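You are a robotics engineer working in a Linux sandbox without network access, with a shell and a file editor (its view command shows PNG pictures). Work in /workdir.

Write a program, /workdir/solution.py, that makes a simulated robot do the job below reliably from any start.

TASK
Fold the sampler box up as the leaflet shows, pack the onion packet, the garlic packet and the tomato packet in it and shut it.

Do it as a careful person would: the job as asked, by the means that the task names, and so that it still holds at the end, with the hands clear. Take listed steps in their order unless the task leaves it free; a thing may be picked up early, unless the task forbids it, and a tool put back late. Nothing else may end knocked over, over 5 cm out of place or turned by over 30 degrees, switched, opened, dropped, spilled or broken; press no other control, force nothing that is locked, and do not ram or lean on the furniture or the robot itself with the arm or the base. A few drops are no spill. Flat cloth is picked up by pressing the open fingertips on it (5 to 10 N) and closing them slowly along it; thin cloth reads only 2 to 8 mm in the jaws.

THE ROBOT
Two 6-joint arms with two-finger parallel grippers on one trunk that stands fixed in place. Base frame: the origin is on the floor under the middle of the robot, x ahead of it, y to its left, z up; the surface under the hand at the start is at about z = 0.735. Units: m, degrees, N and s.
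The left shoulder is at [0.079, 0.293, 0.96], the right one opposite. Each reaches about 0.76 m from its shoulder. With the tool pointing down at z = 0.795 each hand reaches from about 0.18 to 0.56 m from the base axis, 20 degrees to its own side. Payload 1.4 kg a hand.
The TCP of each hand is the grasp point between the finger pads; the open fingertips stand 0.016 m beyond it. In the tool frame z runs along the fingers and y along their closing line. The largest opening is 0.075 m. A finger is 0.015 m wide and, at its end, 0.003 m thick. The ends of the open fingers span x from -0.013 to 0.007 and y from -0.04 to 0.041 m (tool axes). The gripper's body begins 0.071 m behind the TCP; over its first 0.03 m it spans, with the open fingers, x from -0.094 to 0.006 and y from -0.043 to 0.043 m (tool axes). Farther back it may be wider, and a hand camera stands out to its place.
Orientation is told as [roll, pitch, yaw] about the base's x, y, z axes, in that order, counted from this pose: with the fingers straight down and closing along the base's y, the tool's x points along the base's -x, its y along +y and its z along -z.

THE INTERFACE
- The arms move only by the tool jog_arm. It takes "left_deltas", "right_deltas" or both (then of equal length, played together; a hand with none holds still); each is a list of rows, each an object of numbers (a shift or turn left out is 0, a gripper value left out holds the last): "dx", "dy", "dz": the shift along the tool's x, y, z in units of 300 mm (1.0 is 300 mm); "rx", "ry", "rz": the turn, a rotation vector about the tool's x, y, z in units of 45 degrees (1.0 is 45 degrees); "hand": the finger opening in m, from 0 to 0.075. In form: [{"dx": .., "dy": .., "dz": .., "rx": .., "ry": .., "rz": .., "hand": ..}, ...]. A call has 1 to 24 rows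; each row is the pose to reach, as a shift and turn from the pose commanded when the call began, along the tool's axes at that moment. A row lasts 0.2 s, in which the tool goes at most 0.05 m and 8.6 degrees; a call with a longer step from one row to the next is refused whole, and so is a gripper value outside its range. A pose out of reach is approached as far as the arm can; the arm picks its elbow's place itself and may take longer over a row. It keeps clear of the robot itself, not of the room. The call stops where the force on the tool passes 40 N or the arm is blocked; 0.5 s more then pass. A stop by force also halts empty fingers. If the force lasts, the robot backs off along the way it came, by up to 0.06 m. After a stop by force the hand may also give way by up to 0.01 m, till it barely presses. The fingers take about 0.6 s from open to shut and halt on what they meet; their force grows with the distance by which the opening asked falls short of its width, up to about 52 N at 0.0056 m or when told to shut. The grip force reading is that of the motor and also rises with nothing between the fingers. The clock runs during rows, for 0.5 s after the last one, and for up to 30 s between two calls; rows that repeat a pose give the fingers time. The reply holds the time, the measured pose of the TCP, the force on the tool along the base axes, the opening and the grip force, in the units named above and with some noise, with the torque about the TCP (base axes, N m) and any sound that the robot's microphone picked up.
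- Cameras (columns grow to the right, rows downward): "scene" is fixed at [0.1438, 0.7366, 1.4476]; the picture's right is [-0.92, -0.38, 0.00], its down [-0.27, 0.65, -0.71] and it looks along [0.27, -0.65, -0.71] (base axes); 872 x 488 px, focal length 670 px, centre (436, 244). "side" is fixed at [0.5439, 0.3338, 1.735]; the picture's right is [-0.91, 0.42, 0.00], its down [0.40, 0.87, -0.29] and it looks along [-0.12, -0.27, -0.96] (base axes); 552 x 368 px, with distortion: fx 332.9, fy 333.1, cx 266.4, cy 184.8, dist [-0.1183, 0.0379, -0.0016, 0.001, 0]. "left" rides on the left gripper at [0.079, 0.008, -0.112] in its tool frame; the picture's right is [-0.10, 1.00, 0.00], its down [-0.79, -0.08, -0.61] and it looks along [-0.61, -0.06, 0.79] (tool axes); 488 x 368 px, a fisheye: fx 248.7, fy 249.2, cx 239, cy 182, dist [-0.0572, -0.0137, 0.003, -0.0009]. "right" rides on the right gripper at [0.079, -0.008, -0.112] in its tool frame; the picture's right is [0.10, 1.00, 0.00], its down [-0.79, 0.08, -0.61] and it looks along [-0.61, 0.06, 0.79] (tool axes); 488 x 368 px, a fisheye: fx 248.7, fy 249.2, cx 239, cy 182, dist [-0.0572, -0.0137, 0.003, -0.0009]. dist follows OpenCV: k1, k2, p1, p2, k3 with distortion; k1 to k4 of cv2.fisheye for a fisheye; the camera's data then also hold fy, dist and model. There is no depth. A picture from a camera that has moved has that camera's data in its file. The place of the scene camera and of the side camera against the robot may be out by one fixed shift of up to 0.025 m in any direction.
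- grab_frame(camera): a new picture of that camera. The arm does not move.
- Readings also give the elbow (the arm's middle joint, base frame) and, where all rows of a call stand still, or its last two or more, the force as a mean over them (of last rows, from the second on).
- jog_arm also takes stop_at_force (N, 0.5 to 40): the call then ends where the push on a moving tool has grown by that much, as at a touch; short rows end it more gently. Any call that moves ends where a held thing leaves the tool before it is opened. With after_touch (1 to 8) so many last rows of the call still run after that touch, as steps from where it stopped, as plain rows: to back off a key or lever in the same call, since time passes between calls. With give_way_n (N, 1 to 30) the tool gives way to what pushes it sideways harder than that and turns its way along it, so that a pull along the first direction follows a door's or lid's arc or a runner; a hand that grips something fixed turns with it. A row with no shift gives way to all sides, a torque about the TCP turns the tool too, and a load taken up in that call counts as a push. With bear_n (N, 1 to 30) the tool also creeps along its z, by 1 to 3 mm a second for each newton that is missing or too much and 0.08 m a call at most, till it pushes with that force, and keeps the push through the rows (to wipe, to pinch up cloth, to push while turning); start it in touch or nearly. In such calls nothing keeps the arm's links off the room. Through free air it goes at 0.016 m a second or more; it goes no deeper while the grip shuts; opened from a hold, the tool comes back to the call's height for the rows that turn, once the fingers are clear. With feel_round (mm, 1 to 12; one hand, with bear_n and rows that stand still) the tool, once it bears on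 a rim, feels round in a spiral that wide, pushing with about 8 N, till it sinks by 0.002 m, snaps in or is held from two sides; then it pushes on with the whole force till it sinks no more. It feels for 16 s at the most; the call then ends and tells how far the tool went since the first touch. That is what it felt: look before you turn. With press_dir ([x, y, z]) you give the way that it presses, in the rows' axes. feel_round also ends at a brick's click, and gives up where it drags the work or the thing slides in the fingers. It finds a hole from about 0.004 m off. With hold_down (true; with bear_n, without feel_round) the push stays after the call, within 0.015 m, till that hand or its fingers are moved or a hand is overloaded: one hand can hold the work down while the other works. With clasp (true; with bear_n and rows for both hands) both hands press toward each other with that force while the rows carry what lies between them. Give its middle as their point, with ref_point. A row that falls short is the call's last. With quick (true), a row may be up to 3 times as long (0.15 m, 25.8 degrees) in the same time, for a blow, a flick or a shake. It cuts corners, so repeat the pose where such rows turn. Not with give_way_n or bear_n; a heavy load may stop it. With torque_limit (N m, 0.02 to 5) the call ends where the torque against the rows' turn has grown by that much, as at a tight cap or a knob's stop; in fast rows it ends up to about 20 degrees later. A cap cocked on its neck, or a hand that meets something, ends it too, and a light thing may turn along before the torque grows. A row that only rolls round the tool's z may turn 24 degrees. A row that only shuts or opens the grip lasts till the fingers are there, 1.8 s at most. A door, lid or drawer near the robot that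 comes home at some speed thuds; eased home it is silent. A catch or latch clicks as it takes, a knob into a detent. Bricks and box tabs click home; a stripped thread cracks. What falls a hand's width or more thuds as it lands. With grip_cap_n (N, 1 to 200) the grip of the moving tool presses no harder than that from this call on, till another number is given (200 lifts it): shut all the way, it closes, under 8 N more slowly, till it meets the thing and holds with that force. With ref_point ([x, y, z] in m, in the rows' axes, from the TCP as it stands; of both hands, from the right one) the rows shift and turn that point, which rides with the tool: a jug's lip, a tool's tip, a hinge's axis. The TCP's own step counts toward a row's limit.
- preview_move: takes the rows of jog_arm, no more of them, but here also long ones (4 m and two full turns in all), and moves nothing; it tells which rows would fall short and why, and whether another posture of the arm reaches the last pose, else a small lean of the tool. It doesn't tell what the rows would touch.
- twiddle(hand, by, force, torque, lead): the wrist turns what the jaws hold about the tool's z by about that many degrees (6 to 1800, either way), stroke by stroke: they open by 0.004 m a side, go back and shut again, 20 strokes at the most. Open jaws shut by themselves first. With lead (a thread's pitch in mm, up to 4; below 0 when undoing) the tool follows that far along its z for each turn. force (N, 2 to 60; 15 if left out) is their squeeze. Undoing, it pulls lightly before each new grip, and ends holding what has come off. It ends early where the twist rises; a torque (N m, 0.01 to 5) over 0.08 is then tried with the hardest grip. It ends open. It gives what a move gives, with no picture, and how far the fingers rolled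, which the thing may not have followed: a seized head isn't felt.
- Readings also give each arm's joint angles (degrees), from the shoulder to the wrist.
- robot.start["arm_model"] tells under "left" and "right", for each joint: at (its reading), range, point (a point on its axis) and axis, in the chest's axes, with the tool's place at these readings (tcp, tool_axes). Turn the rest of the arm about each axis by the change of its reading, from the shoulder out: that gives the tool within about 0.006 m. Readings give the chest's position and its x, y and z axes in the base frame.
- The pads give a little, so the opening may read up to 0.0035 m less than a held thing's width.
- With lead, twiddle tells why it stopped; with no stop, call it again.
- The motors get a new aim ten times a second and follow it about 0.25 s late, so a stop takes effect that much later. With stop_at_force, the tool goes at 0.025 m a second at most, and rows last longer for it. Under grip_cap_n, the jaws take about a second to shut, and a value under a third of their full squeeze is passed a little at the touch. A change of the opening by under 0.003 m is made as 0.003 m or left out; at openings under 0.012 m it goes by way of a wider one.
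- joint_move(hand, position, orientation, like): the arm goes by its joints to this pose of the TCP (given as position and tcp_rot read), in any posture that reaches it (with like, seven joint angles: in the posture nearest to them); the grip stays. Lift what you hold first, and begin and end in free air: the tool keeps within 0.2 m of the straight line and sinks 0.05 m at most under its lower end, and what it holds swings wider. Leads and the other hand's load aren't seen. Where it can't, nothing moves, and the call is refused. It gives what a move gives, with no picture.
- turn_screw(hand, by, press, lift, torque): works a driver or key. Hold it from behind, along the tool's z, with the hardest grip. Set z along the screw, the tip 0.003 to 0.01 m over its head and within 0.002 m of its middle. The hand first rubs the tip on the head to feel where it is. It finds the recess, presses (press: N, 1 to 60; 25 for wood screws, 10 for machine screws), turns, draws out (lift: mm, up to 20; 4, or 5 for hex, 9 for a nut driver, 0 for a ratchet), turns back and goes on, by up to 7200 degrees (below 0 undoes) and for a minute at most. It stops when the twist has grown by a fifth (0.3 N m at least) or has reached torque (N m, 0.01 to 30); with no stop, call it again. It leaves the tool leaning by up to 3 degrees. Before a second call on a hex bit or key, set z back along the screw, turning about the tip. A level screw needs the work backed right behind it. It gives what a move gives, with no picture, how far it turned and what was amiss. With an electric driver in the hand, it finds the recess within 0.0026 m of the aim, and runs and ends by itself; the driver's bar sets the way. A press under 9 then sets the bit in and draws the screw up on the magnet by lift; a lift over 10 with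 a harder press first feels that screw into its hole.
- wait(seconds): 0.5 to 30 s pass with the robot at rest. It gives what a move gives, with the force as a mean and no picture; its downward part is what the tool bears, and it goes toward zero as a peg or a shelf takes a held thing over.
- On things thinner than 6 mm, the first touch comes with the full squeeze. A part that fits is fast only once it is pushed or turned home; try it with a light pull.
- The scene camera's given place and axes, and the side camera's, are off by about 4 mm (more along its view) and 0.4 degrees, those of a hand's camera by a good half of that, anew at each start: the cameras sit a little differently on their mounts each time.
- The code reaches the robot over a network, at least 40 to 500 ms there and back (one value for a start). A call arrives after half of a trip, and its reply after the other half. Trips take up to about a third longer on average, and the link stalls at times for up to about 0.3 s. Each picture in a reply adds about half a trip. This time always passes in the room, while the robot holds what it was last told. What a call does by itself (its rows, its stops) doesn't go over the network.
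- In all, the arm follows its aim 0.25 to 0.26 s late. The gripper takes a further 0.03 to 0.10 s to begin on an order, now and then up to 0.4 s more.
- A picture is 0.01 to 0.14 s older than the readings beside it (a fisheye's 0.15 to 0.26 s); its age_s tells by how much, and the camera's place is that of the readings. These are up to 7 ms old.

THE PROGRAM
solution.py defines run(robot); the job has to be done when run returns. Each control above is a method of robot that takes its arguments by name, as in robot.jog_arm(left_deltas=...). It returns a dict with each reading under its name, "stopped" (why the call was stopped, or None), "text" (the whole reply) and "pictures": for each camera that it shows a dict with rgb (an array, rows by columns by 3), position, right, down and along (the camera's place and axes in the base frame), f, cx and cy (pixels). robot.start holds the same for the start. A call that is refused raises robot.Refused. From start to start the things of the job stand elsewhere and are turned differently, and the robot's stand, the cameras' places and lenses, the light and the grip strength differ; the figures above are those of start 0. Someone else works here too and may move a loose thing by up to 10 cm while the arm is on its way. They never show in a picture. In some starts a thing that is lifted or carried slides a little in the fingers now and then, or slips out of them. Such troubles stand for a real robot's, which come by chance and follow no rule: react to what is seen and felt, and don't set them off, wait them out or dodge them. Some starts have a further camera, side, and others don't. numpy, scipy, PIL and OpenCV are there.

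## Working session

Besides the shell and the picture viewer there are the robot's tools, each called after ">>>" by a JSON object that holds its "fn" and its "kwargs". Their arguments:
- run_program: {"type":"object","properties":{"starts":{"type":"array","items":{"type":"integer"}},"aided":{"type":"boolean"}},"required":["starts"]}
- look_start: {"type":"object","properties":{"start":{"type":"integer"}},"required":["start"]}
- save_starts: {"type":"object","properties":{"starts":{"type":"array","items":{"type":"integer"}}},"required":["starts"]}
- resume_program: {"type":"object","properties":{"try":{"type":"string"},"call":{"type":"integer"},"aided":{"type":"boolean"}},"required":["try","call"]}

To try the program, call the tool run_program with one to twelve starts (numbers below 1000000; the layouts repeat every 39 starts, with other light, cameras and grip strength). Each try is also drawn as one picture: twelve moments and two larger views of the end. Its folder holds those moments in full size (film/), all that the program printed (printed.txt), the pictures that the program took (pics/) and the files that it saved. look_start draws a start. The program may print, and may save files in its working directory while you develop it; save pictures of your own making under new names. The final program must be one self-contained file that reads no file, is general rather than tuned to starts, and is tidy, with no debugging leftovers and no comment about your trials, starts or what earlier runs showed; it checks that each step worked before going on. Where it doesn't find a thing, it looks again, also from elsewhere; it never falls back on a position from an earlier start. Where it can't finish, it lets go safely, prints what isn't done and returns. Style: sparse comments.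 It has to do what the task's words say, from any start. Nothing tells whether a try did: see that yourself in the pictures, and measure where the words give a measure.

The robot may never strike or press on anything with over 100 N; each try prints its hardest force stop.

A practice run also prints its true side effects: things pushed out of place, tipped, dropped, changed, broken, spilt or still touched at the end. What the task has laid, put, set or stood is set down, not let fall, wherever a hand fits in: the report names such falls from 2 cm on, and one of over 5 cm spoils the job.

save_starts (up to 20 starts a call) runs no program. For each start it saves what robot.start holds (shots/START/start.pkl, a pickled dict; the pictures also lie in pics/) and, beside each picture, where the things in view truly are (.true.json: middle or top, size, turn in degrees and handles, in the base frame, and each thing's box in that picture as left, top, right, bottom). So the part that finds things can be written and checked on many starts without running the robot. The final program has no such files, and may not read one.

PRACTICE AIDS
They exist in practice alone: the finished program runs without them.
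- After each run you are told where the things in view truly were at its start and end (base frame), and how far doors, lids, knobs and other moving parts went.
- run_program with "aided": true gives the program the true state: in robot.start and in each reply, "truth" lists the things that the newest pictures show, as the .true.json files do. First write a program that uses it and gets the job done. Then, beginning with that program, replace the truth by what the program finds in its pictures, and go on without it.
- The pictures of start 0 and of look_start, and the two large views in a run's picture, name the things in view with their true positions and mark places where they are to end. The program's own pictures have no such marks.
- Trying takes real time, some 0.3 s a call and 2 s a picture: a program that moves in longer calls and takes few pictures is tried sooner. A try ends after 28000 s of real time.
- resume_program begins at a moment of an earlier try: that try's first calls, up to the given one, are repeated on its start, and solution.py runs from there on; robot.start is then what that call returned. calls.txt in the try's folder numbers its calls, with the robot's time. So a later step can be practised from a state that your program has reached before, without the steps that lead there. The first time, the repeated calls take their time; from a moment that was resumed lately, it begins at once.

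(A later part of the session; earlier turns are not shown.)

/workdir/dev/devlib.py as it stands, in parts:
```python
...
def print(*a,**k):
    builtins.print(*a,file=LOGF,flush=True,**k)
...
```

```bash
cd /workdir/dev; cat f_crew.py g_job.py devlib.py m0.py
```

```text
# ---------------------------------------------------------------- getting about

def facing(arm, point):
    """Axes over a point with y toward the arm's foot and z up."""
    y = unit(np.r_[arm.points[0, :2] - point[:2], 0])
    return pose(np.column_stack([np.cross(y, EZ), y, EZ]), point)


class Crew:
    """Both hands at the table: where things are, and how the arms get about between them."""

    def __init__(self, robot):
        self.rig = Rig(robot)
        self.arms = self.rig.arms
        self.box = self.table = self.packets = self.laden = None
        self.extra = np.zeros(3)
        self.parks = {h: pose(rot(EZ, s * 5) @ DOWN, (0.3, s * 0.33, TABLE + 0.24)) for h, s in zip(HANDS, (1, -1))}

    def room_for(self, hand, T, jaw):
        """Clearance of a hand in free air, from the table's things and from the card."""
        spare, spheres = limb(self.arms[hand], T, jaw)
        low = np.minimum((spheres[..., 9:, :] @ [0, 0, 1, -1]).min(-1) - TABLE - 0.03, (spare - 3) / 800)
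        if self.table:
            low = np.minimum(low, self.table.overhead(spheres))
        if hand == self.laden:
            low = np.minimum(low, off_card(self.box, carry(T, mm(0, 0, 16)[None]), 0.06))
        return low if self.box is None else np.minimum(low, hand_off_card(self.box, T, jaw) - 0.008)

    def travel(self, speed=0.25, **goals):
        """Bring hands to Ways in free air, round each other and over the card."""
        stations, jaws = [], []
        for h, arm in self.arms.items():
            way = goals.get(h) or Way(arm.goal, arm.jaw)
            via = [shifted(T, 0.09 * EZ) for T in (arm.goal, way.T)] + [self.parks[h]]
            q, spare, _ = posture(arm, np.array(via))
            end = arm.reaching(way.T, posture(arm, way.T)[0]) if h in goals else arm.q_goal
            stations.append([arm.q_goal, end] + [v - arm.offset for v in q[spare > 0]])
            jaws.append(max(arm.opening, way.jaw))
        legs = {}

        def leg(k, i, j):
            if (k, i, j) not in legs:
                arm = self.arms[HANDS[k]]
                T = np.array([arm.fk(q + arm.offset) for q in np.linspace(stations[k][i], stations[k][j], 14)])
                room = self.room_for(HANDS[k], T, jaws[k])
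                legs[k, i, j] = limb(arm, T, jaws[k])[1], room.min() >= min(0, room[0], room[-1]) - 0.002
            return legs[k, i, j]
        queue, done = [(0, [(0, 0)])], set()
        while queue:
            cost, route = heapq.heappop(queue)
            if route[-1] in done:
                continue
            if len(route) > 1:
                (A, free_a), (B, free_b) = (leg(k, route[-2][k], route[-1][k]) for k in (0, 1))
                between = apart(A, B)
                if not (free_a and free_b and between.min() >= min(0.03, between[0], between[-1]) - 0.003):
                    continue
            if route[-1] == (1, 1):
                break
            done.add(route[-1])
            for node in np.ndindex(len(stations[0]), len(stations[1])):
                length = [np.abs(stations[k][node[k]] - stations[k][route[-1][k]]).max() for k in (0, 1)]
                heapq.heappush(queue, (cost + 0.1 + max(length) + 0.2 * sum(length), route + [node]))
        else:
            raise Trouble('no clear way for the arms')
        steps = {h: [] for h in HANDS}
        for arm in self.arms.values():
            arm.lag = LAG.copy()
        for a, b in zip(route, route[1:]):
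            span = max(np.abs((stations[k][b[k]] - stations[k][a[k]]) * [0.5, 0.5, 0.4, 0.3, 0.3, 0.3]).max() for k in (0, 1))
            s = np.linspace(0, 1, int(span / speed * 7) + 3)[1:]
            for k, h in enumerate(HANDS):
                jaw = goals[h].grip if h in goals else self.arms[h].jaw
                steps[h] += [(stations[k][a[k]] + (stations[k][b[k]] - stations[k][a[k]]) * u, jaw, np.zeros(6))
                             for u in s + 0.6 * s * (1 - s) * (2 * s - 1)]
        self.rig.follow(steps)

    def viewpoint(self, hand, point, roll=0, height=0.17, lean=(0, 0), avoid=None):
        """A pose in easy reach from which a hand's camera has the point well in its picture."""
        arm = self.arms[hand]
        frame = facing(arm, point)
        options = []
        for back in np.arange(0, 0.4, 0.02):
            for out in (0, 12, 24):
                R = leaning(frame, 90 + roll, lean[0] + out, lean[1])
                T = pose(R, point + height * EZ + (back + 0.3 * height - 0.03) * frame[:3, 1])
                options.append((back + out / 300, T))
        T = np.array([T for _, T in options])
        spare, spheres = limb(arm, T, 0.075)
        score = np.minimum(spare, 12) / 20 - [c for c, _ in options] + 10 * np.minimum(self.room_for(hand, T, 0.075), 0)
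        if avoid is not None:
            score += 20 * np.minimum(apart(spheres, avoid) - 0.05, 0)
        return Way(T[score.argmax()], 0.075)

    def survey(self):
        """Find the blank, and take from views of it how the arms and cameras truly stand."""
        rig = self.rig
        for h, arm in self.arms.items():
            rig.jump(h, shifted(arm.tool, 0.01 * EZ))
        near = [rig.picture(h) for h in HANDS]
        self.travel(**{h: Way(self.parks[h], 0.075) for h in HANDS})
        cams = [rig.picture(c) for c in rig.cameras]
        box, score = locate(near + cams, Box.lying(0.4, 0.1, 0), range(-180, 180, 6), 0.6)
        self.box = box
        middle = carry(box.T, mm(0, 50, 0))
        for h in HANDS:
            for roll, height, lean in ((0, 0.2, (0, 0)), (70, 0.13, (5, 15)), (-70, 0.13, (5, -15)), (0, 0.11, (20, 0))):
                park = self.parks[other(h)]
                view = self.viewpoint(h, middle, roll, height, lean, limb(self.arms[other(h)], park, 0.075)[1])
                self.travel(**{h: view, other(h): Way(park, 0.075)})
                cams.append(rig.picture(h))
        box, _ = fit(cams, box, reaches=(24, 16, 10, 6, 4, 3, 2, 2), sway=(0.0015, 0.005), arms=list(self.arms.values()))
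        rig.places = {c: cam.T for c, cam in zip(rig.cameras, cams)}
        self.box = box
        self.packets = {name: find_packet(cams, name, (0.48, -0.15), 0.36, 0.004)[0] for name in PACKETS}
        self.packets = {name: self.seek(name) for name in PACKETS}
        self.table = map_table(cams, box, self.packets.values())

    def gaze(self, point, roll=0, height=0.16, hands=HANDS):
        """Pictures of a point from the hand that is nearer to it, or from both."""
        goals, avoid = {h: Way(self.parks[h], 0.075) for h in HANDS}, None
        for h in sorted(hands, key=lambda h: np.linalg.norm(self.arms[h].points[0] - point)):
            if len(hands) == 1:
                avoid = limb(self.arms[other(h)], self.parks[other(h)], 0.075)[1]
            view = self.viewpoint(h, point, roll, height, avoid=avoid)
            spheres = limb(self.arms[h], view.T, 0.075)[1]
            if avoid is None or apart(spheres, avoid) > 0.04:
                goals[h], avoid = view, spheres
        with contextlib.suppress(Trouble):
            self.travel(**goals)
        return [self.rig.picture(h) for h in hands]

    def seek(self, name):
        """Where a packet lies: looked for where it was, then all over the table from several places."""
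        spots = [self.packets[name][:3, 3], self.box.T[:3, 3], *(np.array([0.45, y, TABLE]) for y in (-0.3, -0.1, 0.1, 0.3))]
        for spot in spots:
            cams = self.gaze(spot, hands=['left' if spot[1] > 0.05 else 'right'])
            packet, score = find_packet(cams, name, spot, 0.16)
            if score > 0.45:
                return packet
        raise Trouble('the %s packet is not to be seen' % name)

    def look(self, hands=HANDS):
        cams = [self.rig.picture(c) for c in (*hands, 'scene')]
        self.box, agree = fit(cams, self.box, reaches=(16, 10, 6, 4, 3, 2))
        return cams

    def measure(self, spans):
        """Find the box anew, with the creases that may have moved within their spans."""
        cams = [self.rig.picture(c) for c in HANDS]
        cams += self.gaze(self.box.cloud(list(spans) or ['floor']).mean(0) * [1, 1, 0] + TABLE * EZ)
        cams += [self.rig.picture(c) for c in self.rig.cameras]
        self.box = read_box(cams, self.box, spans)

    def approach(self, task):
        """Bring the hands over the start of the best stroke, and aim it by a last look."""
        tried = 0
        for _ in range(6):
            place = self.box.place
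            options = task.options(self, place, 4)[tried:]
            if not options:
                break
            _, hand, i, hold = options[0]
            G, first = planar(place), task.strokes[i][0][0]
            helper = Way(self.parks[other(hand)], 0.075) if hold is None else Way(shifted(G @ hold, 0.06 * EZ))
            self.travel(**{hand: first.moved(G).free(0.045 * EZ), other(hand): helper})
            self.look(hands=[hand])
            d, a = gap(G, planar(self.box.place))
            if d + a / 300 > 0.02:
                continue
            G, paths = planar(self.box.place), []
            for leg in task.strokes[i]:
                paths.append({hand: [way.moved(G) for way in leg]})
                if hold is not None:
                    paths[-1][other(hand)] = [task.holds.beside(hold, way).moved(G) for way in leg]
            whole = {h: [way for path in paths for way in path[h]] for h in paths[0]}
            if self.rig.allowed(**{h: ways[::len(ways) // 25 + 1] for h, ways in whole.items()}):
                return hand, task.strokes[i], paths
            tried += 1
        raise Trouble('no way to get at the %s' % task.name)

    def perform(self, task):
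        hand, legs, paths = self.approach(task)
        self.rig.move(**legs[0].options, **{h: [ways[0] if h == hand else ways[0].free(0.012 * EZ)] for h, ways in paths[0].items()})
        for h, (way,) in paths[0].items():
            self.arms[h].learn()
            if h != hand:
                self.rig.move(0.08, **{h: [way.but(force=0.2 * way.force, speed=0.015), way]})
        for leg, path in zip(legs[1:], paths[1:]):
            self.run(hand, leg, path)
        self.rig.move(0.12, **{h: [ways[-1].free(z * EZ) for z in ((0.015, 0.035) if h == hand else (0, 0.06))] for h, ways in paths[-1].items()})
        return hand

    def run(self, hand, leg, path):
        arm, last = self.arms[hand], path[hand][-1]
        self.extra = self.extra * (1 if leg.firm else 0)
        self.rig.move(**{'speed': 0.06, **leg.options, **path, hand: [w.but(force=w.force + self.extra) for w in path[hand]]})
        for _ in range(4 if leg.firm else 0):
            short = (carry(last.T, last.at) - carry(arm.tool, last.at))[2]
            if short > -0.003:
                break
            self.extra = np.clip(self.extra + 190 * short * EZ, -leg.firm, leg.firm)
            self.rig.move(0.04, **{hand: [last.but(force=last.force + self.extra)]})
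        if leg.rest:
            self.rig.rest(leg.rest)
        if leg.finds and not leg.finds[0] < arm.opening < leg.finds[1]:
            raise Trouble('the %s hand missed its grip' % hand)

    def recover(self):
        """Open both hands, draw them off whatever they touch, and make sure of their commanded poses."""
        for h, arm in self.arms.items():
            for step in range(5):
                low = arm.tool[2, 3] < TABLE + 0.13
                with contextlib.suppress(Trouble):
                    if low and step == 0 and 0.0015 < arm.opening < 0.07:
                        self.rig.move(0.08, squeeze=200, **{h: [Way(arm.tool, min(arm.opening + 0.02 + 0.05 * (arm.opening > 0.014), 0.075))] * 2})
                    elif low and step:
                        self.rig.move(0.08, **{h: [Way(arm.tool, arm.jaw).back(0.04)]})
        for _ in range(3):
            with contextlib.suppress(Trouble):
                self.travel(**{h: Way(self.parks[h], 0.075) for h in HANDS})
                break
        for h, arm in self.arms.items():
            if not arm.synced:
                self.rig.jump(h, shifted(arm.tool, 0.01 * EZ))

    def slide(self, target):
        """Bring the box to a place, or a part of the way there; tells whether there was a way."""
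        route = route_to(self.table, self.box, target)
        for count in (9, 7, 5, 3) if route is not None else ():
            task = slide_task(self.box, route[:count])
            if task.options(self, self.box.place):
                hand = self.perform(task)
                self.box = Box.lying(*route[count - 1], self.box.angles)
                self.measure({})
                return count
        return 0

    def prepare(self, tasks):
        """The task that goes best, after the box has been brought to where one goes well."""
        if not tasks:
            raise Trouble('it is out of reach')
        for good in (0.9, 1.3, 1.8, 2.5):
            best = min(tasks, key=lambda task: task.cost(self, self.box.place))
            if best.cost(self, self.box.place) < good:
                break
            for target in stations(self, tasks)[:12]:
                if np.abs(shift_to(self.box.place, target) * [1, 1, 0.003]).max() > 0.012 and self.slide(target):
                    break
        return best


# ---------------------------------------------------------------- the job

EARS = [name for name in NAMES if 'ear' in name]
WINGS = [name for name in NAMES if 'wing' in name]
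LOCKED = {**dict.fromkeys(STANDING, 90), 'wall top': 80, 'inner wall': 100}


class Job(Crew):
    def attempt(self, tasks, spans):
        """Do whichever of the tasks goes best and see what came of it; spans(name) tells what that may have moved."""
        task = None
        try:
            task = self.prepare(tasks)
            self.perform(task)
            done = True
        except Trouble as trouble:
            self.snag, done = trouble, False
            self.recover()
        self.measure(spans(task.name) if task else {})
        return done

    def bend(self, goals, make, spans, tries):
        """Work on creases until each of them rests beyond its goal."""
        for left in range(tries, -1, -1):
            todo = [name for name, goal in goals.items() if self.bend_of(name) < goal]
            if not todo:
                return
            if left:
                self.attempt([make(name) for name in todo], spans)
        raise Trouble('the %s will not stay folded' % todo[0])

    def bend_of(self, name):
        return self.box.slope(name) if name == 'inner wall' else self.box.angles[name]

    def upward(self, name):
        return {name: (max(self.box.angles[name] - 15, -5), 110)}

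    def fold_sides(self):
        self.bend({'left side': 80, 'right side': 80}, lambda name: nip_task(self.box, name, 160), self.upward, 14)

    def fold_ears(self, names=EARS, back=60):
        self.bend({name: 60 if 'front' in name else back for name in names}, lambda name: ear_task(self.box, name, 135 if 'front' in name else 170),
                  lambda name: {PANELS[name].parent: (65, 95), **self.upward(name)}, 3 * len(names))

    def lock_front(self):
        self.bend({'inner wall': 55}, lambda name: nip_task(self.box, name, 138), lambda name: self.upward('wall top'), 8)
        sides = {'left side': (65, 95), 'right side': (65, 95)}
        for _ in range(6):
            if self.box.angles['front wall'] < 28:
                self.attempt([lift_task(self.box)], lambda name: {**sides, 'front wall': (0, 70), 'wall top': (10, 80)})
                continue
            try:
                self.perform(self.prepare([roll_task(self.box)]))
            except Trouble as trouble:
                self.snag = trouble
                self.recover()
                self.measure({**sides, 'front wall': (20, 95), 'wall top': (10, 100), 'inner wall': (0, 110)})
                continue
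            self.box = self.box.bent(LOCKED)
            self.measure({})
            for _ in range(3):
                self.attempt([click_task(self.box)], lambda name: {})
                if self.rig.clicks:
                    self.box = self.box.bent(dict.fromkeys(FRONT, 90))
                    return
        raise Trouble('the front wall is not locked')

    def fold_lid_edges(self):
        self.bend({**dict.fromkeys(WINGS, 85), 'lid flap': 52}, lambda name: nip_task(self.box, name, 105 if name == 'lid flap' else 170), self.upward, 14)

    def raise_back(self):
        self.bend({'back wall': 36}, lambda name: back_task(self.box), lambda name: {'back wall': (0, 70), 'lid': (-10, 25)}, 6)

    def in_box(self, packet):
        x, y, _ = carry(inv(self.box.T), packet[:3, 3])
        return abs(x) < 0.08 and abs(y) < 0.04

    def take(self, name, task):
        """Grip a packet and lift it; tells whether it is in the hand."""
        hand, packet = task.hands[0], self.packets[name]
        self.travel(**{hand: Way(shifted(packet @ task.take, 0.07 * EZ), 0.073), other(hand): Way(self.parks[other(hand)], 0.075)})
        found, score = find_packet([self.rig.picture(hand)], name, packet[:3, 3], 0.04, 0.0015)
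        if score < 0.4 or gap(found, packet)[0] > 0.025 or gap(found, packet)[1] > 12:
            return False
        way = Way(found @ task.take, 0.073)
        self.rig.move(0.08, **{hand: [way.free(0.03 * EZ)]})
        self.arms[hand].learn()
        self.rig.move(0.05, **{hand: [way]})
        way = way.but(jaw=0.052, order=0)
        self.rig.move(squeeze=10, **{hand: [way]})
        self.rig.rest(0.5)
        if not 0.045 < self.arms[hand].opening < 0.058:
            raise Trouble('the %s hand missed the %s packet' % (hand, name))
        self.rig.move(0.08, **{hand: [way.free(0.09 * EZ)]})
        return True

    def pack(self):
        for name, slot in zip(PACKETS, (-57, 57, 0)):
            for _ in range(5):
                self.packets[name] = self.seek(name)
                if self.in_box(self.packets[name]):
                    break
                try:
                    task = self.prepare(pack_tasks(self, self.packets[name], slot))
                    if self.take(name, task):
                        self.laden = task.hands[0]
                        self.perform(task)
                        self.packets[name] = shifted(self.box.T, self.box.T[:3, 0] * slot / 1000)
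                except Trouble as trouble:
                    self.snag = trouble
                    self.recover()
                self.laden = None
            else:
                raise Trouble('the %s packet is not in the box' % name)

    def shut(self):
        self.attempt([shut_task(self.box, 10)], lambda name: {'back wall': (30, 95), 'lid': (0, 100)})

    def steps(self):
        return [self.survey, self.fold_sides, self.fold_ears, self.lock_front, lambda: self.fold_ears([n for n in EARS if 'back' in n], 86),
                self.fold_lid_edges, self.raise_back, self.pack, self.shut]


import pickle,builtins,time,zlib
SHORT={'left side':'LS','right side':'RS','left back ear':'LB','right back ear':'RB','left front ear':'LF','right front ear':'RF','front wall':'F','wall top':'T','inner wall':'I','back wall':'B','lid':'L','left lid wing':'LW','right lid wing':'RW','lid flap':'P'}
TRUTH={};FRESH=[]
I=lambda v:','.join(str(int(round(x))) for x in v)
def tangles(): return {n:TRUTH['sampler box '+n]['now'] for n in SHORT if 'sampler box '+n in TRUTH}
def tbox():
    t=TRUTH['sampler box'];return Box.lying(*t['centre'][:2],t['yaw'],{**dict.fromkeys(SHORT,0.),**tangles()})
def astr(a): return ' '.join(f'{SHORT[k]}{round(v)}'+'?'*('sampler box '+k not in FRESH) for k,v in a.items() if abs(v)>=1)
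def show(rig,tag,hands=HANDS):
    b=TRUTH.get('sampler box')
    print(tag,astr(tangles()),'|',b and I(list(np.array(b['centre'])*1000)+[b['yaw'],b['tilt']]),*['%s e%s'%(h[0].upper(),I((rig.arms[h].tool-rig.arms[h].goal)[:3,3]*1000)) for h in hands])
LOG=[];CAMS=[]
_take=Rig.take
def take(self,reply):
    r=_take(self,reply)
    TRUTH.update({t['name']:t for t in reply.get('truth',[])});FRESH[:]=[t['name'] for t in reply.get('truth',[])]
    LOG.append(dict(r={k:v for k,v in reply.items() if k not in('pictures',)},arms={h:dict(q=a.q,qc=a.q_cmd,qg=a.q_goal,way=a.way,w=a.wrench,tool=a.tool,goal=a.goal) for h,a in self.arms.items()}))
    return r
Rig.take=take
_picture=Rig.picture
def picture(self,camera):
    c=_picture(self,camera)
    CAMS.append(dict(name=camera,T=c.T.copy(),links=c.links,mount=getattr(c,'mount',None),truth=dict(TRUTH),t=self.reply['t']))
    return c
Rig.picture=picture
LOGF=open('log.txt','w')
def print(*a,**k):
    builtins.print(*a,file=LOGF,flush=True,**k)
def run(robot):
    import traceback
    np.set_printoptions(precision=1,suppress=True,linewidth=200)
    TRUTH.update({t['name']:t for t in robot.start.get('truth',[])})
    try: main(robot)
    except Exception: print(traceback.format_exc()[-900:])
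    finally: pickle.dump((dict(robot.start,pictures=None),LOG,CAMS,MEAS),open('log.pkl','wb'))
def resume(robot):
    crew=Job(robot);d=STATE
    for h,arm in crew.arms.items(): arm.offset,arm.seat=np.array(d[h][0]),np.array(d[h][1])
    crew.rig.places={k:np.array(v) for k,v in d['places'].items()};crew.box=Box.lying(*d['place'],d['angles']);crew.packets={k:np.array(v) for k,v in d['packets'].items()};crew.rig.clicks=d['clicks']
    tall=np.arange(260)[:,None]>=np.array(d['tall'])[None];crew.table=Table(d['edge'],np.unpackbits(np.frombuffer(zlib.decompress(d['low']),np.uint8)).reshape(260,400)>0,tall)
    if gap(crew.arms['left'].tool,crew.arms['right'].tool)[0]<.3: crew.recover()
    else:
        for h,arm in crew.arms.items(): crew.rig.jump(h,shifted(arm.tool,.01*EZ))
    return crew
def mark(crew,tag):
    d={h:(a.offset.tolist(),a.seat.tolist()) for h,a in crew.arms.items()};d.update(places={k:v.tolist() for k,v in crew.rig.places.items()},place=crew.box.place.tolist(),angles={k:float(v) for k,v in crew.box.angles.items()})
    t=crew.table;d.update(packets={k:v.tolist() for k,v in crew.packets.items()},clicks=crew.rig.clicks,edge=float(t.edge),tall=(260-t.tall.sum(0)).tolist(),low=zlib.compress(np.packbits(t.room==0).tobytes()))
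    open('state_%s.py'%tag,'w').write('STATE=%r\n'%d);print('mark',tag,'t',crew.rig.reply['t'])
_approach=Crew.approach
def approach(crew,task):
    t0=time.process_time();hand,legs,paths=r=_approach(crew,task);Rb=crew.box.T[:3,:3];T=paths[1][hand][0].T;hold=paths[0].get(other(hand),[None])[0];crew.before=tangles()
    print('>',task.name,hand,'z',I(T[:3,2]@Rb*100),'x',I(T[:3,0]@Rb*100),'hold',hold and I(carry(inv(crew.box.T)@hold.T,TIP)*1000),'err',I(shift_to(tbox().place,crew.box.place)*[1e3,1e3,1]) if TRUTH else '','t',crew.rig.reply['t'],'cpu %.1f'%(time.process_time()-t0))
    return r
Crew.approach=approach
_run=Crew.run;VERBOSE=[0]
def run_leg(crew,hand,leg,path):
    n=len(LOG)
    try: _run(crew,hand,leg,path)
    finally:
        arm,w,Rb=crew.arms[hand],path[hand][-1],crew.box.T[:3,:3];now=tangles()
        snd=[l for e in LOG[n:] for l in e['r']['text'].splitlines() if 'heard' in l]
        if VERBOSE[0] or snd: print('   jaw %.1f/%.1f'%(arm.opening*1e3,w.jaw*1e3),'e',I((carry(arm.tool,w.at)-carry(w.T,w.at))@Rb*1e3),'F',I(arm.force@Rb),'x',I(crew.extra@Rb),'lag',round(gap(arm.seen,arm.cmd)[0]*1e3),astr({k:v for k,v in now.items() if abs(v-crew.before.get(k,0))>2}),*snd,*(['aid e',I((carry(crew.arms[other(hand)].tool,TIP)-carry(path[other(hand)][-1].T,TIP))@Rb*1e3),'box',I((tbox().T[:3,3]-crew.box.T[:3,3])@Rb*1e3),TRUTH['sampler box']['tilt']] if leg[-1].aid else []))
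Crew.run=run_leg
_slide=Crew.slide
def slide_(crew,target):
    v=VERBOSE[0];VERBOSE[0]=0;r=_slide(crew,target);VERBOSE[0]=v
    if r: print('  slid',r,I(target*[1e3,1e3,1]),'->',I(crew.box.place*[1e3,1e3,1]))
    return r
Crew.slide=slide_

CHEAT=[0];MEAS=[]
_measure=Job.measure
def measure(crew,spans,*a,**k):
    n=len(CAMS);before=crew.box;t0=time.process_time();_measure(crew,spans,*a,**k);b=crew.box
    MEAS.append(dict(cams=list(range(n,len(CAMS))),place=before.place,angles=before.angles,spans=spans,got=b.angles,truth=dict(TRUTH),t=crew.rig.reply['t']))
    if not TRUTH: return print('  =',' '.join('%s%.0f'%(SHORT[k],b.angles[k]) for k in spans),I(b.place*[1e3,1e3,1]))
    t=tbox();bad={k:v for k,v in t.angles.items() if abs(v-b.angles[k])>6}
    print('  =',' '.join('%s%.0f/%.0f'%(SHORT[k],b.angles[k],t.angles[k]) for k in spans),'| off:',' '.join('%s%.0f/%.0f'%(SHORT[k],b.angles[k],v) for k,v in bad.items() if k not in spans),'|',I(t.place*[1e3,1e3,1]),'err',I(shift_to(t.place,b.place)*[1e3,1e3,1]),'tilt',TRUTH['sampler box']['tilt'],'cpu %.1f'%(time.process_time()-t0))
    if CHEAT[0]: crew.box=b.bent(bad)
Job.measure=measure
_recover=Job.recover
def recover(crew):
    print('!',str(getattr(crew,'snag',''))[:120],astr(tangles()));_recover(crew)
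Job.recover=recover
def tpacket(n):
    t=TRUTH[n+' packet'];return pose(rot(EZ,t['yaw']),np.array(t['centre'])-.01*EZ)
_seek=Job.seek
def seek(crew,n):
    r=_seek(crew,n)
    if TRUTH: print('  seen',n,I(carry(inv(crew.box.T),r[:3,3])*1e3),'true',I(carry(inv(tbox().T),tpacket(n)[:3,3])*1e3),round(wrap(TRUTH[n+' packet']['yaw']-tbox().place[2])),TRUTH[n+' packet']['tilt'])
    return r
Job.seek=seek
def chain(crew,first=0,last=99):
    for i,step in list(enumerate(crew.steps()))[first:last]:
        step();mark(crew,str(i))
    crew.recover();crew.rig.rest(10);crew.rig.picture('scene');TRUTH and show(crew.rig,'end',[])
def main(robot):
    CHEAT[0]=1;chain(Job(robot))
```

```bash
cd /workdir/dev; sed -n '121,$p' ../runs/064_start0/log.txt | cut -c1-200; for k in 14 28; do echo == $k; tail -22 ../runs/064_start$k/log.txt | cut -c1-200; done
```

```text
  seen garlic -217,-142,5 true -212,-141,5 2 0
> floor left z 0,-24,-97 x 0,97,-24 hold None err -10,7,1 t 1514.2 cpu 0.2
  seen garlic 51,23,5 true 52,23,2 -3 0
  seen tomato -130,-143,5 true -129,-137,5 5 0
> floor left z 0,-24,-97 x 0,97,-24 hold None err -10,8,0 t 1545.2 cpu 0.2
  seen tomato -4,19,5 true 0,18,2 0 0
mark 7 t 1556.2
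> lid left z -23,-33,-91 x -97,8,21 hold -22,-78,31 err -14,6,0 t 1562.5 cpu 0.2
  = B75/52 L15/50 | off: P62/49 | 401,120,28 err -12,4,-1 tilt 0 cpu 1.3
mark 8 t 1603.6
! right hand out of reach, approached as far as the arm can: row 4 (row 4: the arm would meet the robot's body; short by 0 LS89 RS90? LB88 RB87 LF90? RF90? F89 T90 I90 B52 L50 LW91 RW94 P49
end LS89 RS90 LB88 RB87 LF90? RF90? F89? T90 I90? B52 L50 LW91 RW94 P49 | 401,120,736,28,0
== 14
  = P-1/0 | off:  | 392,125,-16 err -1,-4,-1 tilt 0 cpu 0.9
! no clear way for the arms LS89 RS89 LB88 RB92 LF90? RF90 F89 T90 I89
  = P-1/0 | off:  | 392,125,-16 err -1,-4,-1 tilt 0 cpu 0.9
! no clear way for the arms LS89 RS89 LB88 RB92 LF90? RF90 F89 T90 I89
  = P-1/0 | off:  | 392,125,-16 err -1,-4,-1 tilt 0 cpu 0.9
Traceback (most recent call last):
  File "solution.py", line 1837, in run
    try: main(robot)
         ~~~~^^^^^^^
  File "solution.py", line 1902, in main
    CHEAT[0]=1;chain(Job(robot))
               ~~~~~^^^^^^^^^^^^
  File "solution.py", line 1899, in chain
    step();mark(crew,str(i))
    ~~~~^^
  File "solution.py", line 1750, in fold_lid_edges
    self.bend({**dict.fromkeys(WINGS, 85), 'lid flap': 52}, lambda name: nip_task(self.box, name, 105 if name == 'lid flap' else 170), self.upward, 14)
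    ~~~~~~~~~^^^^^^^^^^^^^^^^^^^^^^^^^^^^^^^^^^^^^^^^^^^^^^^^^^^^^^^^^^^^^^^^^^^^^^^^^^^^^^^^^^^^^^^^^^^^^^^^^^^^^^^^^^^^^^^^^^^^^^^^^^^^^^^^^^^^^^^^^^
  File "solution.py", line 1711, in bend
    raise Trouble('the %s will not stay folded' % todo[0])
<run_path>.Trouble: the left lid wing will not stay folded

== 28
  = RS87/90 RB68/69 | off:  | 423,36,-163 err 1,1,1 tilt 0 cpu 0.8
> right back ear left z 0,31,-95 x 100,0,0 hold 60,215,2 err 1,1,1 t 870.4 cpu 0.2
  = RS87/90 RB91/92 | off:  | 423,36,-163 err 0,0,1 tilt 0 cpu 0.8
! left hand out of reach, approached as far as the arm can: row 12 (row 12: the arm would meet the other arm; short by 0.0 LS90 RS90 LB68 RB92 LF90? RF90? F89 T90 I89
  = LS91/90 LB68/68 | off:  | 423,36,-163 err 2,1,0 tilt 0 cpu 0.8
! stopped in row 22 (left hand): the arm was blocked (arm near the other arm); the commanded pose is now the measured one LS90 RS90 LB68 RB92 LF90? RF90? F89 T90 I89
  = LS92/90 LB69/68 | off:  | 423,36,-163 err 1,1,1 tilt 0 cpu 0.8
! stopped in row 22 (left hand): the arm was blocked (arm near the other arm); the commanded pose is now the measured one LS90 RS90 LB68 RB92 LF90? RF90? F89 T90 I89
  = LS92/90 LB69/68 | off:  | 423,36,-163 err 1,1,1 tilt 0 cpu 0.8
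! stopped in row 22 (left hand): the arm was blocked (arm near the other arm); the commanded pose is now the measured one LS90 RS90 LB68 RB92 LF90? RF90? F89 T90 I89
  = LS92/90 LB69/68 | off:  | 423,36,-163 err 1,1,0 tilt 0 cpu 0.8
.lock_front, lambda: self.fold_ears([n for n in EARS if 'back' in n], 86),
                                                                                   ~~~~~~~~~~~~~~^^^^^^^^^^^^^^^^^^^^^^^^^^^^^^^^^^^^^^
  File "solution.py", line 1723, in fold_ears
    self.bend({name: 60 if 'front' in name else back for name in names}, lambda name: ear_task(self.box, name, 135 if 'front' in name else 170),
    ~~~~~~~~~^^^^^^^^^^^^^^^^^^^^^^^^^^^^^^^^^^^^^^^^^^^^^^^^^^^^^^^^^^^^^^^^^^^^^^^^^^^^^^^^^^^^^^^^^^^^^^^^^^^^^^^^^^^^^^^^^^^^^^^^^^^^^^^^^^^
              lambda name: {PANELS[name].parent: (65, 95), **self.upward(name)}, 3 * len(names))
              ^^^^^^^^^^^^^^^^^^^^^^^^^^^^^^^^^^^^^^^^^^^^^^^^^^^^^^^^^^^^^^^^^^^^^^^^^^^^^^^^^^
  File "solution.py", line 1711, in bend
    raise Trouble('the %s will not stay folded' % todo[0])
<run_path>.Trouble: the left back ear will not stay folded
```

```bash
cd /workdir/dev; for k in 2 26; do echo == $k; sed -n '/mark 2/,$p' ../runs/064_start$k/log.txt | cut -c1-180; done
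```

```text
== 2
mark 2 t 572.4
> inner wall right z 0,4,-100 x -100,0,0 hold None err 2,-4,-1 t 579.0 cpu 0.2
  = T4/5 | off:  | 308,130,0 err 2,-3,-1 tilt 0 cpu 0.9
! no way to get at the inner wall LS86 RS81 LB70 RB70 LF70 RF71 T5
  = T5/5 | off:  | 308,130,0 err 1,-4,-1 tilt 0 cpu 0.9
> left side left z -7,0,-100 x 0,100,0 hold None err 3,-1,0 t 632.4 cpu 0.2
  =  | off:  | 343,129,1 err 2,-3,0 tilt 0 cpu 0.5
  slid 9 345,125,0 -> 345,126,1
> inner wall left z 0,4,-100 x -100,0,0 hold None err 5,-3,0 t 664.4 cpu 0.2
! stopped in row 15 (left hand): the held thing left the tool; the commanded pose is now the measured one LS86 RS81 LB70 RB70 LF69 RF70 T14 I1
  = T14/14 | off:  | 344,135,1 err 2,-3,-1 tilt 0 cpu 0.9
> inner wall left z 0,4,-100 x -100,0,0 hold None err 6,-1,0 t 701.3 cpu 0.2
  = T20/20 | off:  | 346,144,1 err 2,-2,0 tilt 0 cpu 0.9
> inner wall left z 21,4,-98 x -98,1,-21 hold None err 5,-3,0 t 731.2 cpu 0.2
  = T29/28 | off:  | 347,154,2 err 3,-1,-1 tilt 0 cpu 0.8
> inner wall left z 21,4,-98 x -98,1,-21 hold None err 6,-2,-1 t 791.1 cpu 0.2
  = T68/64 | off:  | 348,153,2 err 2,1,-1 tilt 0 cpu 0.8
> inner wall right z 0,34,-94 x -100,0,0 hold -45,12,3 err 3,-5,-1 t 828.7 cpu 0.2
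  = LS77/75 RS76/73 F35/38 T39/34 | off:  | 348,152,2 err 1,-2,-1 tilt 0 cpu 1.4
> inner wall right z 26,33,-91 x -97,9,-24 hold -30,40,3 err 4,-4,-1 t 870.9 cpu 0.3
! the right hand missed its grip LS91 RS92 LB69 RB69 LF90 RF108 F91 T90 I9
  = LS85/85 RS82/81 F51/52 T43/45 I4/2 | off: LF70/84 RF73/80 | 348,219,1 err 1,-6,0 tilt 0 cpu 1.8
> left side left z -7,0,-100 x 0,100,0 hold None err 3,-5,0 t 945.1 cpu 0.2
  =  | off:  | 345,133,1 err 1,-4,-1 tilt 0 cpu 0.5
  slid 9 345,125,0 -> 346,129,0
> inner wall right z 0,34,-94 x -100,0,0 hold -30,40,3 err 2,-6,-1 t 978.0 cpu 0.2
  =  | off: RS90/84 LF90/84 RF90/82 F90/52 T80/50 I100/62 | 345,132,1 err 0,-12,-1 tilt 0 cpu 0.6
> inner wall left z 0,0,-100 x 0,100,0 hold None err 2,-3,-1 t 1028.4 cpu 0.2
  =  | off:  | 345,132,1 err 1,-1,0 tilt 0 cpu 0.6
> inner wall left z 0,0,-100 x 0,100,0 hold None err 2,-3,-1 t 1056.5 cpu 0.2
  =  | off:  | 345,132,1 err 0,-2,0 tilt 0 cpu 0.5
> inner wall left z 0,0,-100 x 0,100,0 hold None err 2,-3,-1 t 1084.3 cpu 0.2
  =  | off:  | 345,132,1 err 0,-2,0 tilt 0 cpu 0.5
> inner wall right z 26,33,-91 x -97,9,-24 hold 0,40,3 err 3,-5,-1 t 1112.5 cpu 0.3
! the right hand missed its grip LS84 RS80 LB69 RB69 LF83 RF80 F53 T37 I58
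  = LS86/84 RS81/80 F47/50 T53/38 I44/58 | off:  | 347,142,2 err 1,-1,0 tilt 0 cpu 1.8
> inner wall right z 26,33,-91 x -97,9,-24 hold -30,40,3 err 2,-3,0 t 1174.8 cpu 0.2
! stopped in row 5 (right hand): the force on the tool passed its limit at 40 N (the readings are from after the stop); th LS90 RS90 LB69 RB69 LF89 RF89 F86 T30 I114
  = LS86/85 RS82/81 F48/52 T46/35 I55/67 | off:  | 347,149,2 err 1,-3,0 tilt 0 cpu 1.5
> inner wall right z 26,33,-91 x -97,9,-24 hold -30,40,3 err 3,-3,0 t 1231.7 cpu 0.2
! the right hand missed its grip LS83 RS80 LB69 RB69 LF82 RF80 F53 T35 I68
  = LS82/80 RS78/76 F50/51 T18/21 I38/29 | off: RF82/76 | 358,182,3 err 2,-2,-1 tilt 0 cpu 1.6
Traceback (most recent call last):
  File "solution.py", line 1837, in run
    try: main(robot)
         ~~~~^^^^^^^
  File "solution.py", line 1902, in main
    CHEAT[0]=1;chain(Job(robot))
               ~~~~~^^^^^^^^^^^^
  File "solution.py", line 1899, in chain
    step();mark(crew,str(i))
    ~~~~^^
  File "solution.py", line 1747, in lock_front
    raise Trouble('the front wall is not locked')
<run_path>.Trouble: the front wall is not locked

== 26
mark 2 t 490.3
> inner wall left z -21,4,-98 x 98,1,-21 hold None err 9,3,0 t 496.8 cpu 0.2
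  = T3/5 | off:  | 340,80,162 err 9,1,0 tilt 0 cpu 0.8
> inner wall left z -21,4,-98 x 98,1,-21 hold None err 8,3,0 t 525.4 cpu 0.2
  = T6/7 | off:  | 340,82,162 err 9,1,0 tilt 0 cpu 0.8
> inner wall left z -21,4,-98 x 98,1,-21 hold None err 8,3,0 t 553.9 cpu 0.2
! stopped in row 15 (left hand): the held thing left the tool; the commanded pose is now the measured one LS78 RS86 LB70 RB68 LF69 RF70 T16 I2
  = T14/16 | off:  | 339,82,161 err 8,-1,1 tilt 0 cpu 0.9
> inner wall left z -21,4,-98 x 98,1,-21 hold None err 8,1,0 t 590.1 cpu 0.2
  = T23/25 | off:  | 339,78,161 err 8,0,0 tilt 0 cpu 0.9
> inner wall left z -21,4,-98 x 98,1,-21 hold None err 7,1,0 t 617.7 cpu 0.2
  = T66/62 | off:  | 339,80,161 err 7,-2,1 tilt 0 cpu 0.8
> left side left z 6,42,-90 x 3,-91,-42 hold None err 8,2,0 t 653.2 cpu 0.2
  =  | off:  | 297,83,-164 err 8,1,1 tilt 0 cpu 0.5
  slid 9 310,80,-162 -> 305,84,-163
> inner wall left z 0,34,-94 x 100,0,0 hold 45,12,5 err 7,1,1 t 683.1 cpu 0.2
  = LS74/72 RS79/75 F41/46 T36/26 | off:  | 297,83,-164 err 8,-2,0 tilt 0 cpu 1.2
> left side left z 7,0,-100 x 0,-100,0 hold None err 9,0,0 t 720.7 cpu 0.2
  =  | off: LS74/81 LF70/77 | 305,81,180 err 6,1,1 tilt 0 cpu 0.5
  slid 9 310,80,-180 -> 311,82,-179
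> inner wall left z 0,34,-94 x 100,0,0 hold 30,40,3 err 4,0,0 t 751.0 cpu 0.2
! the left hand missed its grip LS90 RS90 LB69 RB68 LF89 RF89 F80 T67 I58
  = LS80/81 RS87/85 F41/40 T24/45 I48/28 | off: RF70/81 | 305,75,-180 err 6,2,1 tilt 0 cpu 2.0
> inner wall left z 0,34,-94 x 100,0,0 hold 30,40,3 err 7,4,1 t 819.6 cpu 0.2
  =  | off: LS90/82 LF90/81 RF90/84 F90/51 T80/47 I100/63 | 305,76,-179 err 7,16,0 tilt 0 cpu 0.7
> inner wall left z 0,0,-100 x 0,-100,0 hold None err 8,4,0 t 867.6 cpu 0.2
  =  | off:  | 305,76,-179 err 9,2,0 tilt 0 cpu 0.6
> inner wall left z 0,0,-100 x 0,-100,0 hold None err 8,4,0 t 892.8 cpu 0.2
  =  | off:  | 305,77,-179 err 9,1,0 tilt 0 cpu 0.6
> inner wall left z 0,0,-100 x 0,-100,0 hold None err 9,3,0 t 917.9 cpu 0.2
  =  | off:  | 306,77,-179 err 8,2,0 tilt 0 cpu 0.5
> inner wall left z 0,34,-94 x 100,0,0 hold 0,40,2 err 5,2,0 t 944.0 cpu 0.2
! the left hand missed its grip LS81 RS85 LB69 RB68 LF70 RF70 F10 T76 I19
  = LS81/81 RS100/84 F28/22 T41/47 I133/38 | off: LF81/70 RF84/70 | 301,69,-179 err 6,10,0 tilt 0 cpu 1.9
> left side left z 7,0,-100 x 0,-100,0 hold None err 5,4,0 t 1004.1 cpu 0.2
  =  | off:  | 334,66,-127 err 9,1,0 tilt 0 cpu 0.5
  slid 9 345,80,-126 -> 343,67,-127
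> inner wall left z 42,-27,-87 x 91,12,40 hold 45,-15,2 err 6,0,0 t 1038.9 cpu 0.3
  = LS78/72 RS75/75 F46/48 T16/35 | off: I38/7 | 334,66,-127 err 11,2,0 tilt 0 cpu 1.3
> left side left z 7,0,-100 x 0,-100,0 hold None err 10,4,-1 t 1075.3 cpu 0.2
  =  | off: LF70/77 | 337,125,-161 err 6,4,0 tilt 0 cpu 0.5
  slid 9 345,125,-162 -> 343,129,-161
> inner wall left z 0,34,-94 x 100,0,0 hold 30,40,3 err 6,5,0 t 1106.7 cpu 0.2
  =  | off: LS90/82 LF90/81 RF90/84 F90/50 T80/47 I100/63 | 337,126,-161 err 2,14,1 tilt 0 cpu 0.5
> inner wall left z 0,0,-100 x 0,-100,0 hold None err 6,3,0 t 1152.6 cpu 0.2
  =  | off:  | 337,126,-161 err 7,1,0 tilt 0 cpu 0.5
> inner wall left z 0,0,-100 x 0,-100,0 hold None err 6,3,0 t 1177.3 cpu 0.2
  =  | off:  | 337,126,-161 err 7,1,0 tilt 0 cpu 0.5
> inner wall left z 0,0,-100 x 0,-100,0 hold None err 6,3,0 t 1202.4 cpu 0.2
  =  | off:  | 337,126,-161 err 7,2,0 tilt 0 cpu 0.5
Traceback (most recent call last):
  File "solution.py", line 1837, in run
    try: main(robot)
         ~~~~^^^^^^^
  File "solution.py", line 1902, in main
    CHEAT[0]=1;chain(Job(robot))
               ~~~~~^^^^^^^^^^^^
  File "solution.py", line 1899, in chain
    step();mark(crew,str(i))
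    ~~~~^^
  File "solution.py", line 1747, in lock_front
    raise Trouble('the front wall is not locked')
<run_path>.Trouble: the front wall is not locked
```

```bash
cd /workdir/runs; ls 064_start0 064_start0/film; ls *.png 2>/dev/null | tail -3; cat 064_start0/printed.txt | tail -20; cat ../dev/tl.py ../dev/off.py ../dev/mont.py ../dev/mk.sh ../dev/last.sh
```

```text
064_start0:
calls.txt
film
film.png
log.pkl
log.txt
pics
printed.txt
solution.py
state_0.py
state_1.py
state_2.py
state_3.py
state_4.py
state_5.py
state_6.py
state_7.py
state_8.py

064_start0/film:
00_0s.png
01_426s.png
02_689s.png
03_920s.png
04_1024s.png
05_1132s.png
06_1223s.png
07_1293s.png
08_1365s.png
09_1441s.png
10_1545s.png
11_1621s.png
import pickle,sys,numpy as np
from scipy.spatial.transform import Rotation as R
s,LOG,C=pickle.load(open(sys.argv[1]+'/log.pkl','rb'))[:3]
t0,t1=float(sys.argv[2]),float(sys.argv[3]);b=None
for e in LOG:
    r=e['r'];T={t['name']:t for t in r.get('truth',[])};b=T.get('sampler box',b)
    if t0<=r['t']<=t1:
        Rb=R.from_euler('z',b['yaw'],degrees=True).as_matrix();o=[]
        for h,a in e['arms'].items():
            tip=lambda T:T[:3,3]+T[:3,2]*.016
            o.append('%s %s e%s F%s'%(h[0],((tip(a['tool'])-b['centre'])@Rb*1e3).round().astype(int),((tip(a['tool'])-tip(a['goal']))@Rb*1e3).round().astype(int),(np.array(r[h+'_force'])@Rb).round().astype(int)))
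        print(r['t'],(np.array(b['centre'])*1e3).round().astype(int),b['yaw'],b['tilt'],*o)
import sys,os,glob,json,pickle,time
sys.path.insert(0,'/workdir')
for _f in sorted(glob.glob('/workdir/dev/[a-g]_*.py')): exec(compile(open(_f).read(),_f,'exec'))
from rect import truth
np.set_printoptions(precision=1,suppress=True,linewidth=180)
def start(i): return pickle.load(open(f'/workdir/shots/{i}/start.pkl','rb'))
def draw(cam,box,s=1.5):
    im=cv2.resize(cam.rgb,None,fx=s,fy=s);e=Edges(cam,box);o,st,cl=e.search(1.5)
    for u,f,x in zip(e.u,e.free,st): cv2.circle(im,tuple(((u+.5)*s).astype(int)),1,((0,255,0) if f else (0,200,255)) if x>.5 else (255,0,0),-1)
    return im
def sheet(ims,cols,name='/workdir/pics/r.png'):
    H=min(i.shape[0] for i in ims);ims=[cv2.resize(i,(i.shape[1]*H//i.shape[0],H),interpolation=cv2.INTER_AREA) for i in ims]
    rows=[np.hstack(ims[i:i+cols]) for i in range(0,len(ims),cols)];W=max(r.shape[1] for r in rows)
    cv2.imwrite(name,np.vstack([np.pad(r,((0,0),(0,W-r.shape[1]),(0,0))) for r in rows])[...,::-1])
def loadpic(f):
    d=json.load(open(f[:-4]+'.json'));d['rgb']=cv2.imread(f)[...,::-1].copy();return d
def runcams(d):
    """cameras of a run, as they were made in it"""
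    st,LOG,CAMS=pickle.load(open(d+'/log.pkl','rb'))[:3];fs=[f for f in sorted(glob.glob(d+'/pics/*.png')) if not os.path.basename(f).startswith('000_')]
    arms={h:Arm(h,st) for h in HANDS};out=[]
    for f,c in zip(fs,CAMS):
        e=[e for e in LOG if e['r']['t']<=c['t']][-1]
        for a in arms.values(): a.read(e['r'])
        cam=Camera(loadpic(f),arms.get(c['name']));cam.links=c['links'];cam.info=c;cam.file=f;out.append(cam)
    return arms,out
def truebox(th):
    t=th['sampler box'];return Box.lying(*t['centre'][:2],t['yaw'],{n:th.get('sampler box '+n,{}).get('now',0.) for n in NAMES[1:]})
import sys,cv2,numpy as np,glob
# usage: mont.py cols scale files...
cols=int(sys.argv[1]);s=float(sys.argv[2]);ims=[cv2.imread(f) for f in sys.argv[3:]]
H=int(368*s);ims=[cv2.resize(i,(int(i.shape[1]*H/i.shape[0]),H),interpolation=cv2.INTER_AREA if H<i.shape[0] else cv2.INTER_CUBIC) for i in ims]
for i,f in zip(ims,sys.argv[3:]): cv2.putText(i,f.split('/')[-1][:-4],(4,14),0,.5,(0,255,255),1)
rows=[np.hstack(ims[i:i+cols]) for i in range(0,len(ims),cols)];W=max(r.shape[1] for r in rows)
cv2.imwrite('/workdir/pics/r.png',np.vstack([np.pad(r,((0,0),(0,W-r.shape[1]),(0,0))) for r in rows]))
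#!/bin/bash
cd /workdir/dev; cat [a-g]_*.py devlib.py "$@" > ../solution.py; python3 -m py_compile ../solution.py && rm -rf ../__pycache__
ls -d /workdir/runs/* | tail -${1:-1} | head -1
```

View /workdir/runs/064_start0/film.png

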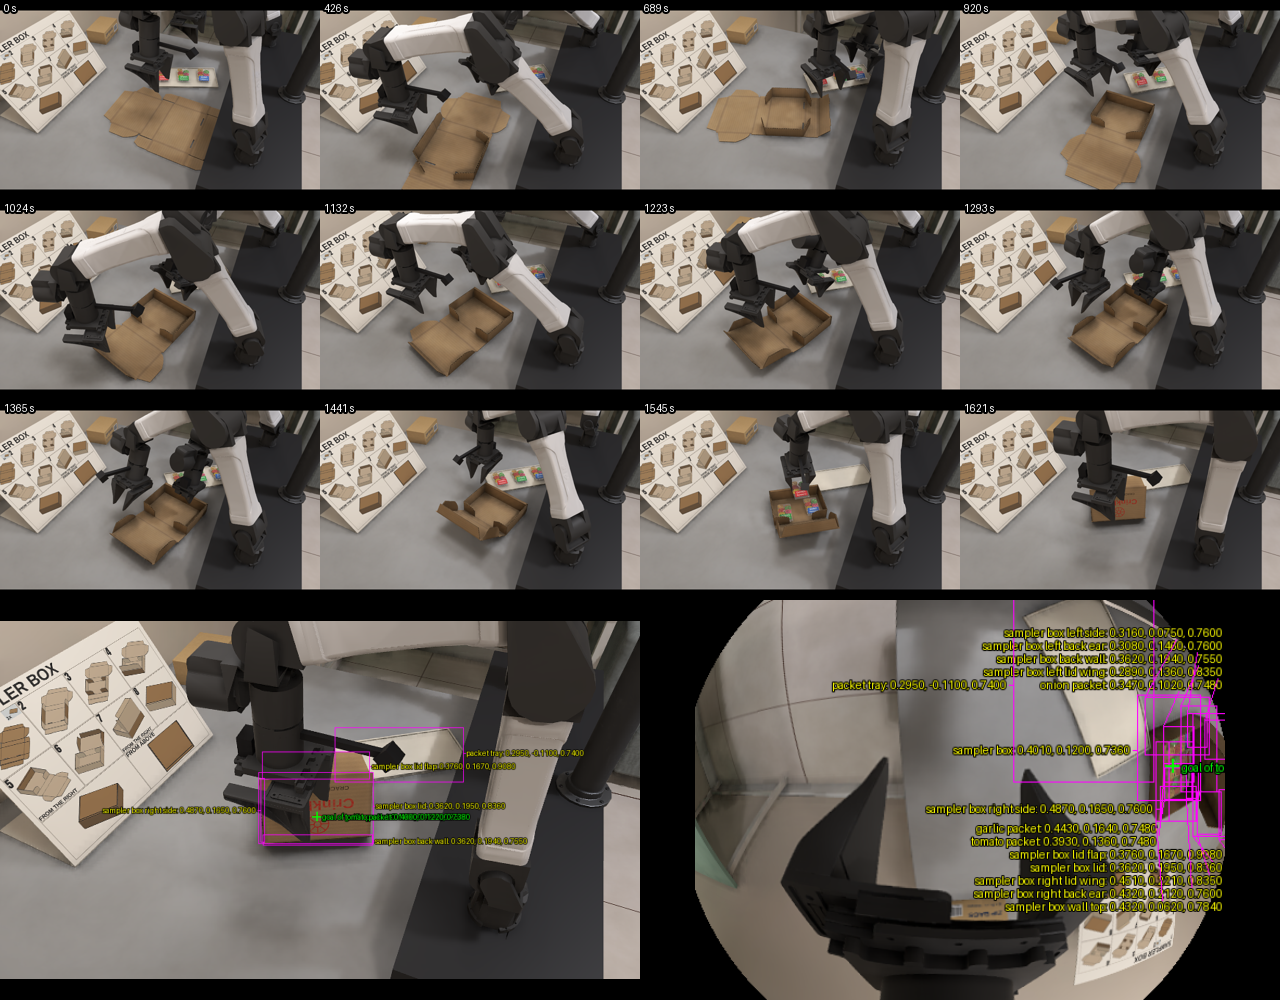

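```bash
cd /workdir/dev; python3 - <<'E'
import pickle,numpy as np
s,LOG,C,M=pickle.load(open('../runs/064_start0/log.pkl','rb'))
last=None
for e in LOG:
    T={t['name']:t for t in e['r'].get('truth',[])}
    for k in T:
        if 'tray' in k:
            c=np.array(T[k]['centre'])
            if last is None or np.linalg.norm(c-last)>.003: print(e['r']['t'],c,T[k]['yaw']);last=c
print(T.keys())
E
```

```text
0.8 [ 0.36  -0.085  0.74 ] -69.0
417.6 [ 0.294 -0.105  0.74 ] -53.0
1460.6 [ 0.294 -0.108  0.74 ] -54.0
dict_keys(['sampler box', 'onion packet', 'sampler box inside', 'garlic packet', 'tomato packet', 'sampler box lid flap', 'sampler box lid', 'sampler box right lid wing', 'sampler box left lid wing', 'sampler box back wall', 'sampler box right back ear', 'sampler box left back ear', 'sampler box right side', 'packet tray', 'sampler box left side', 'sampler box wall top'])
```

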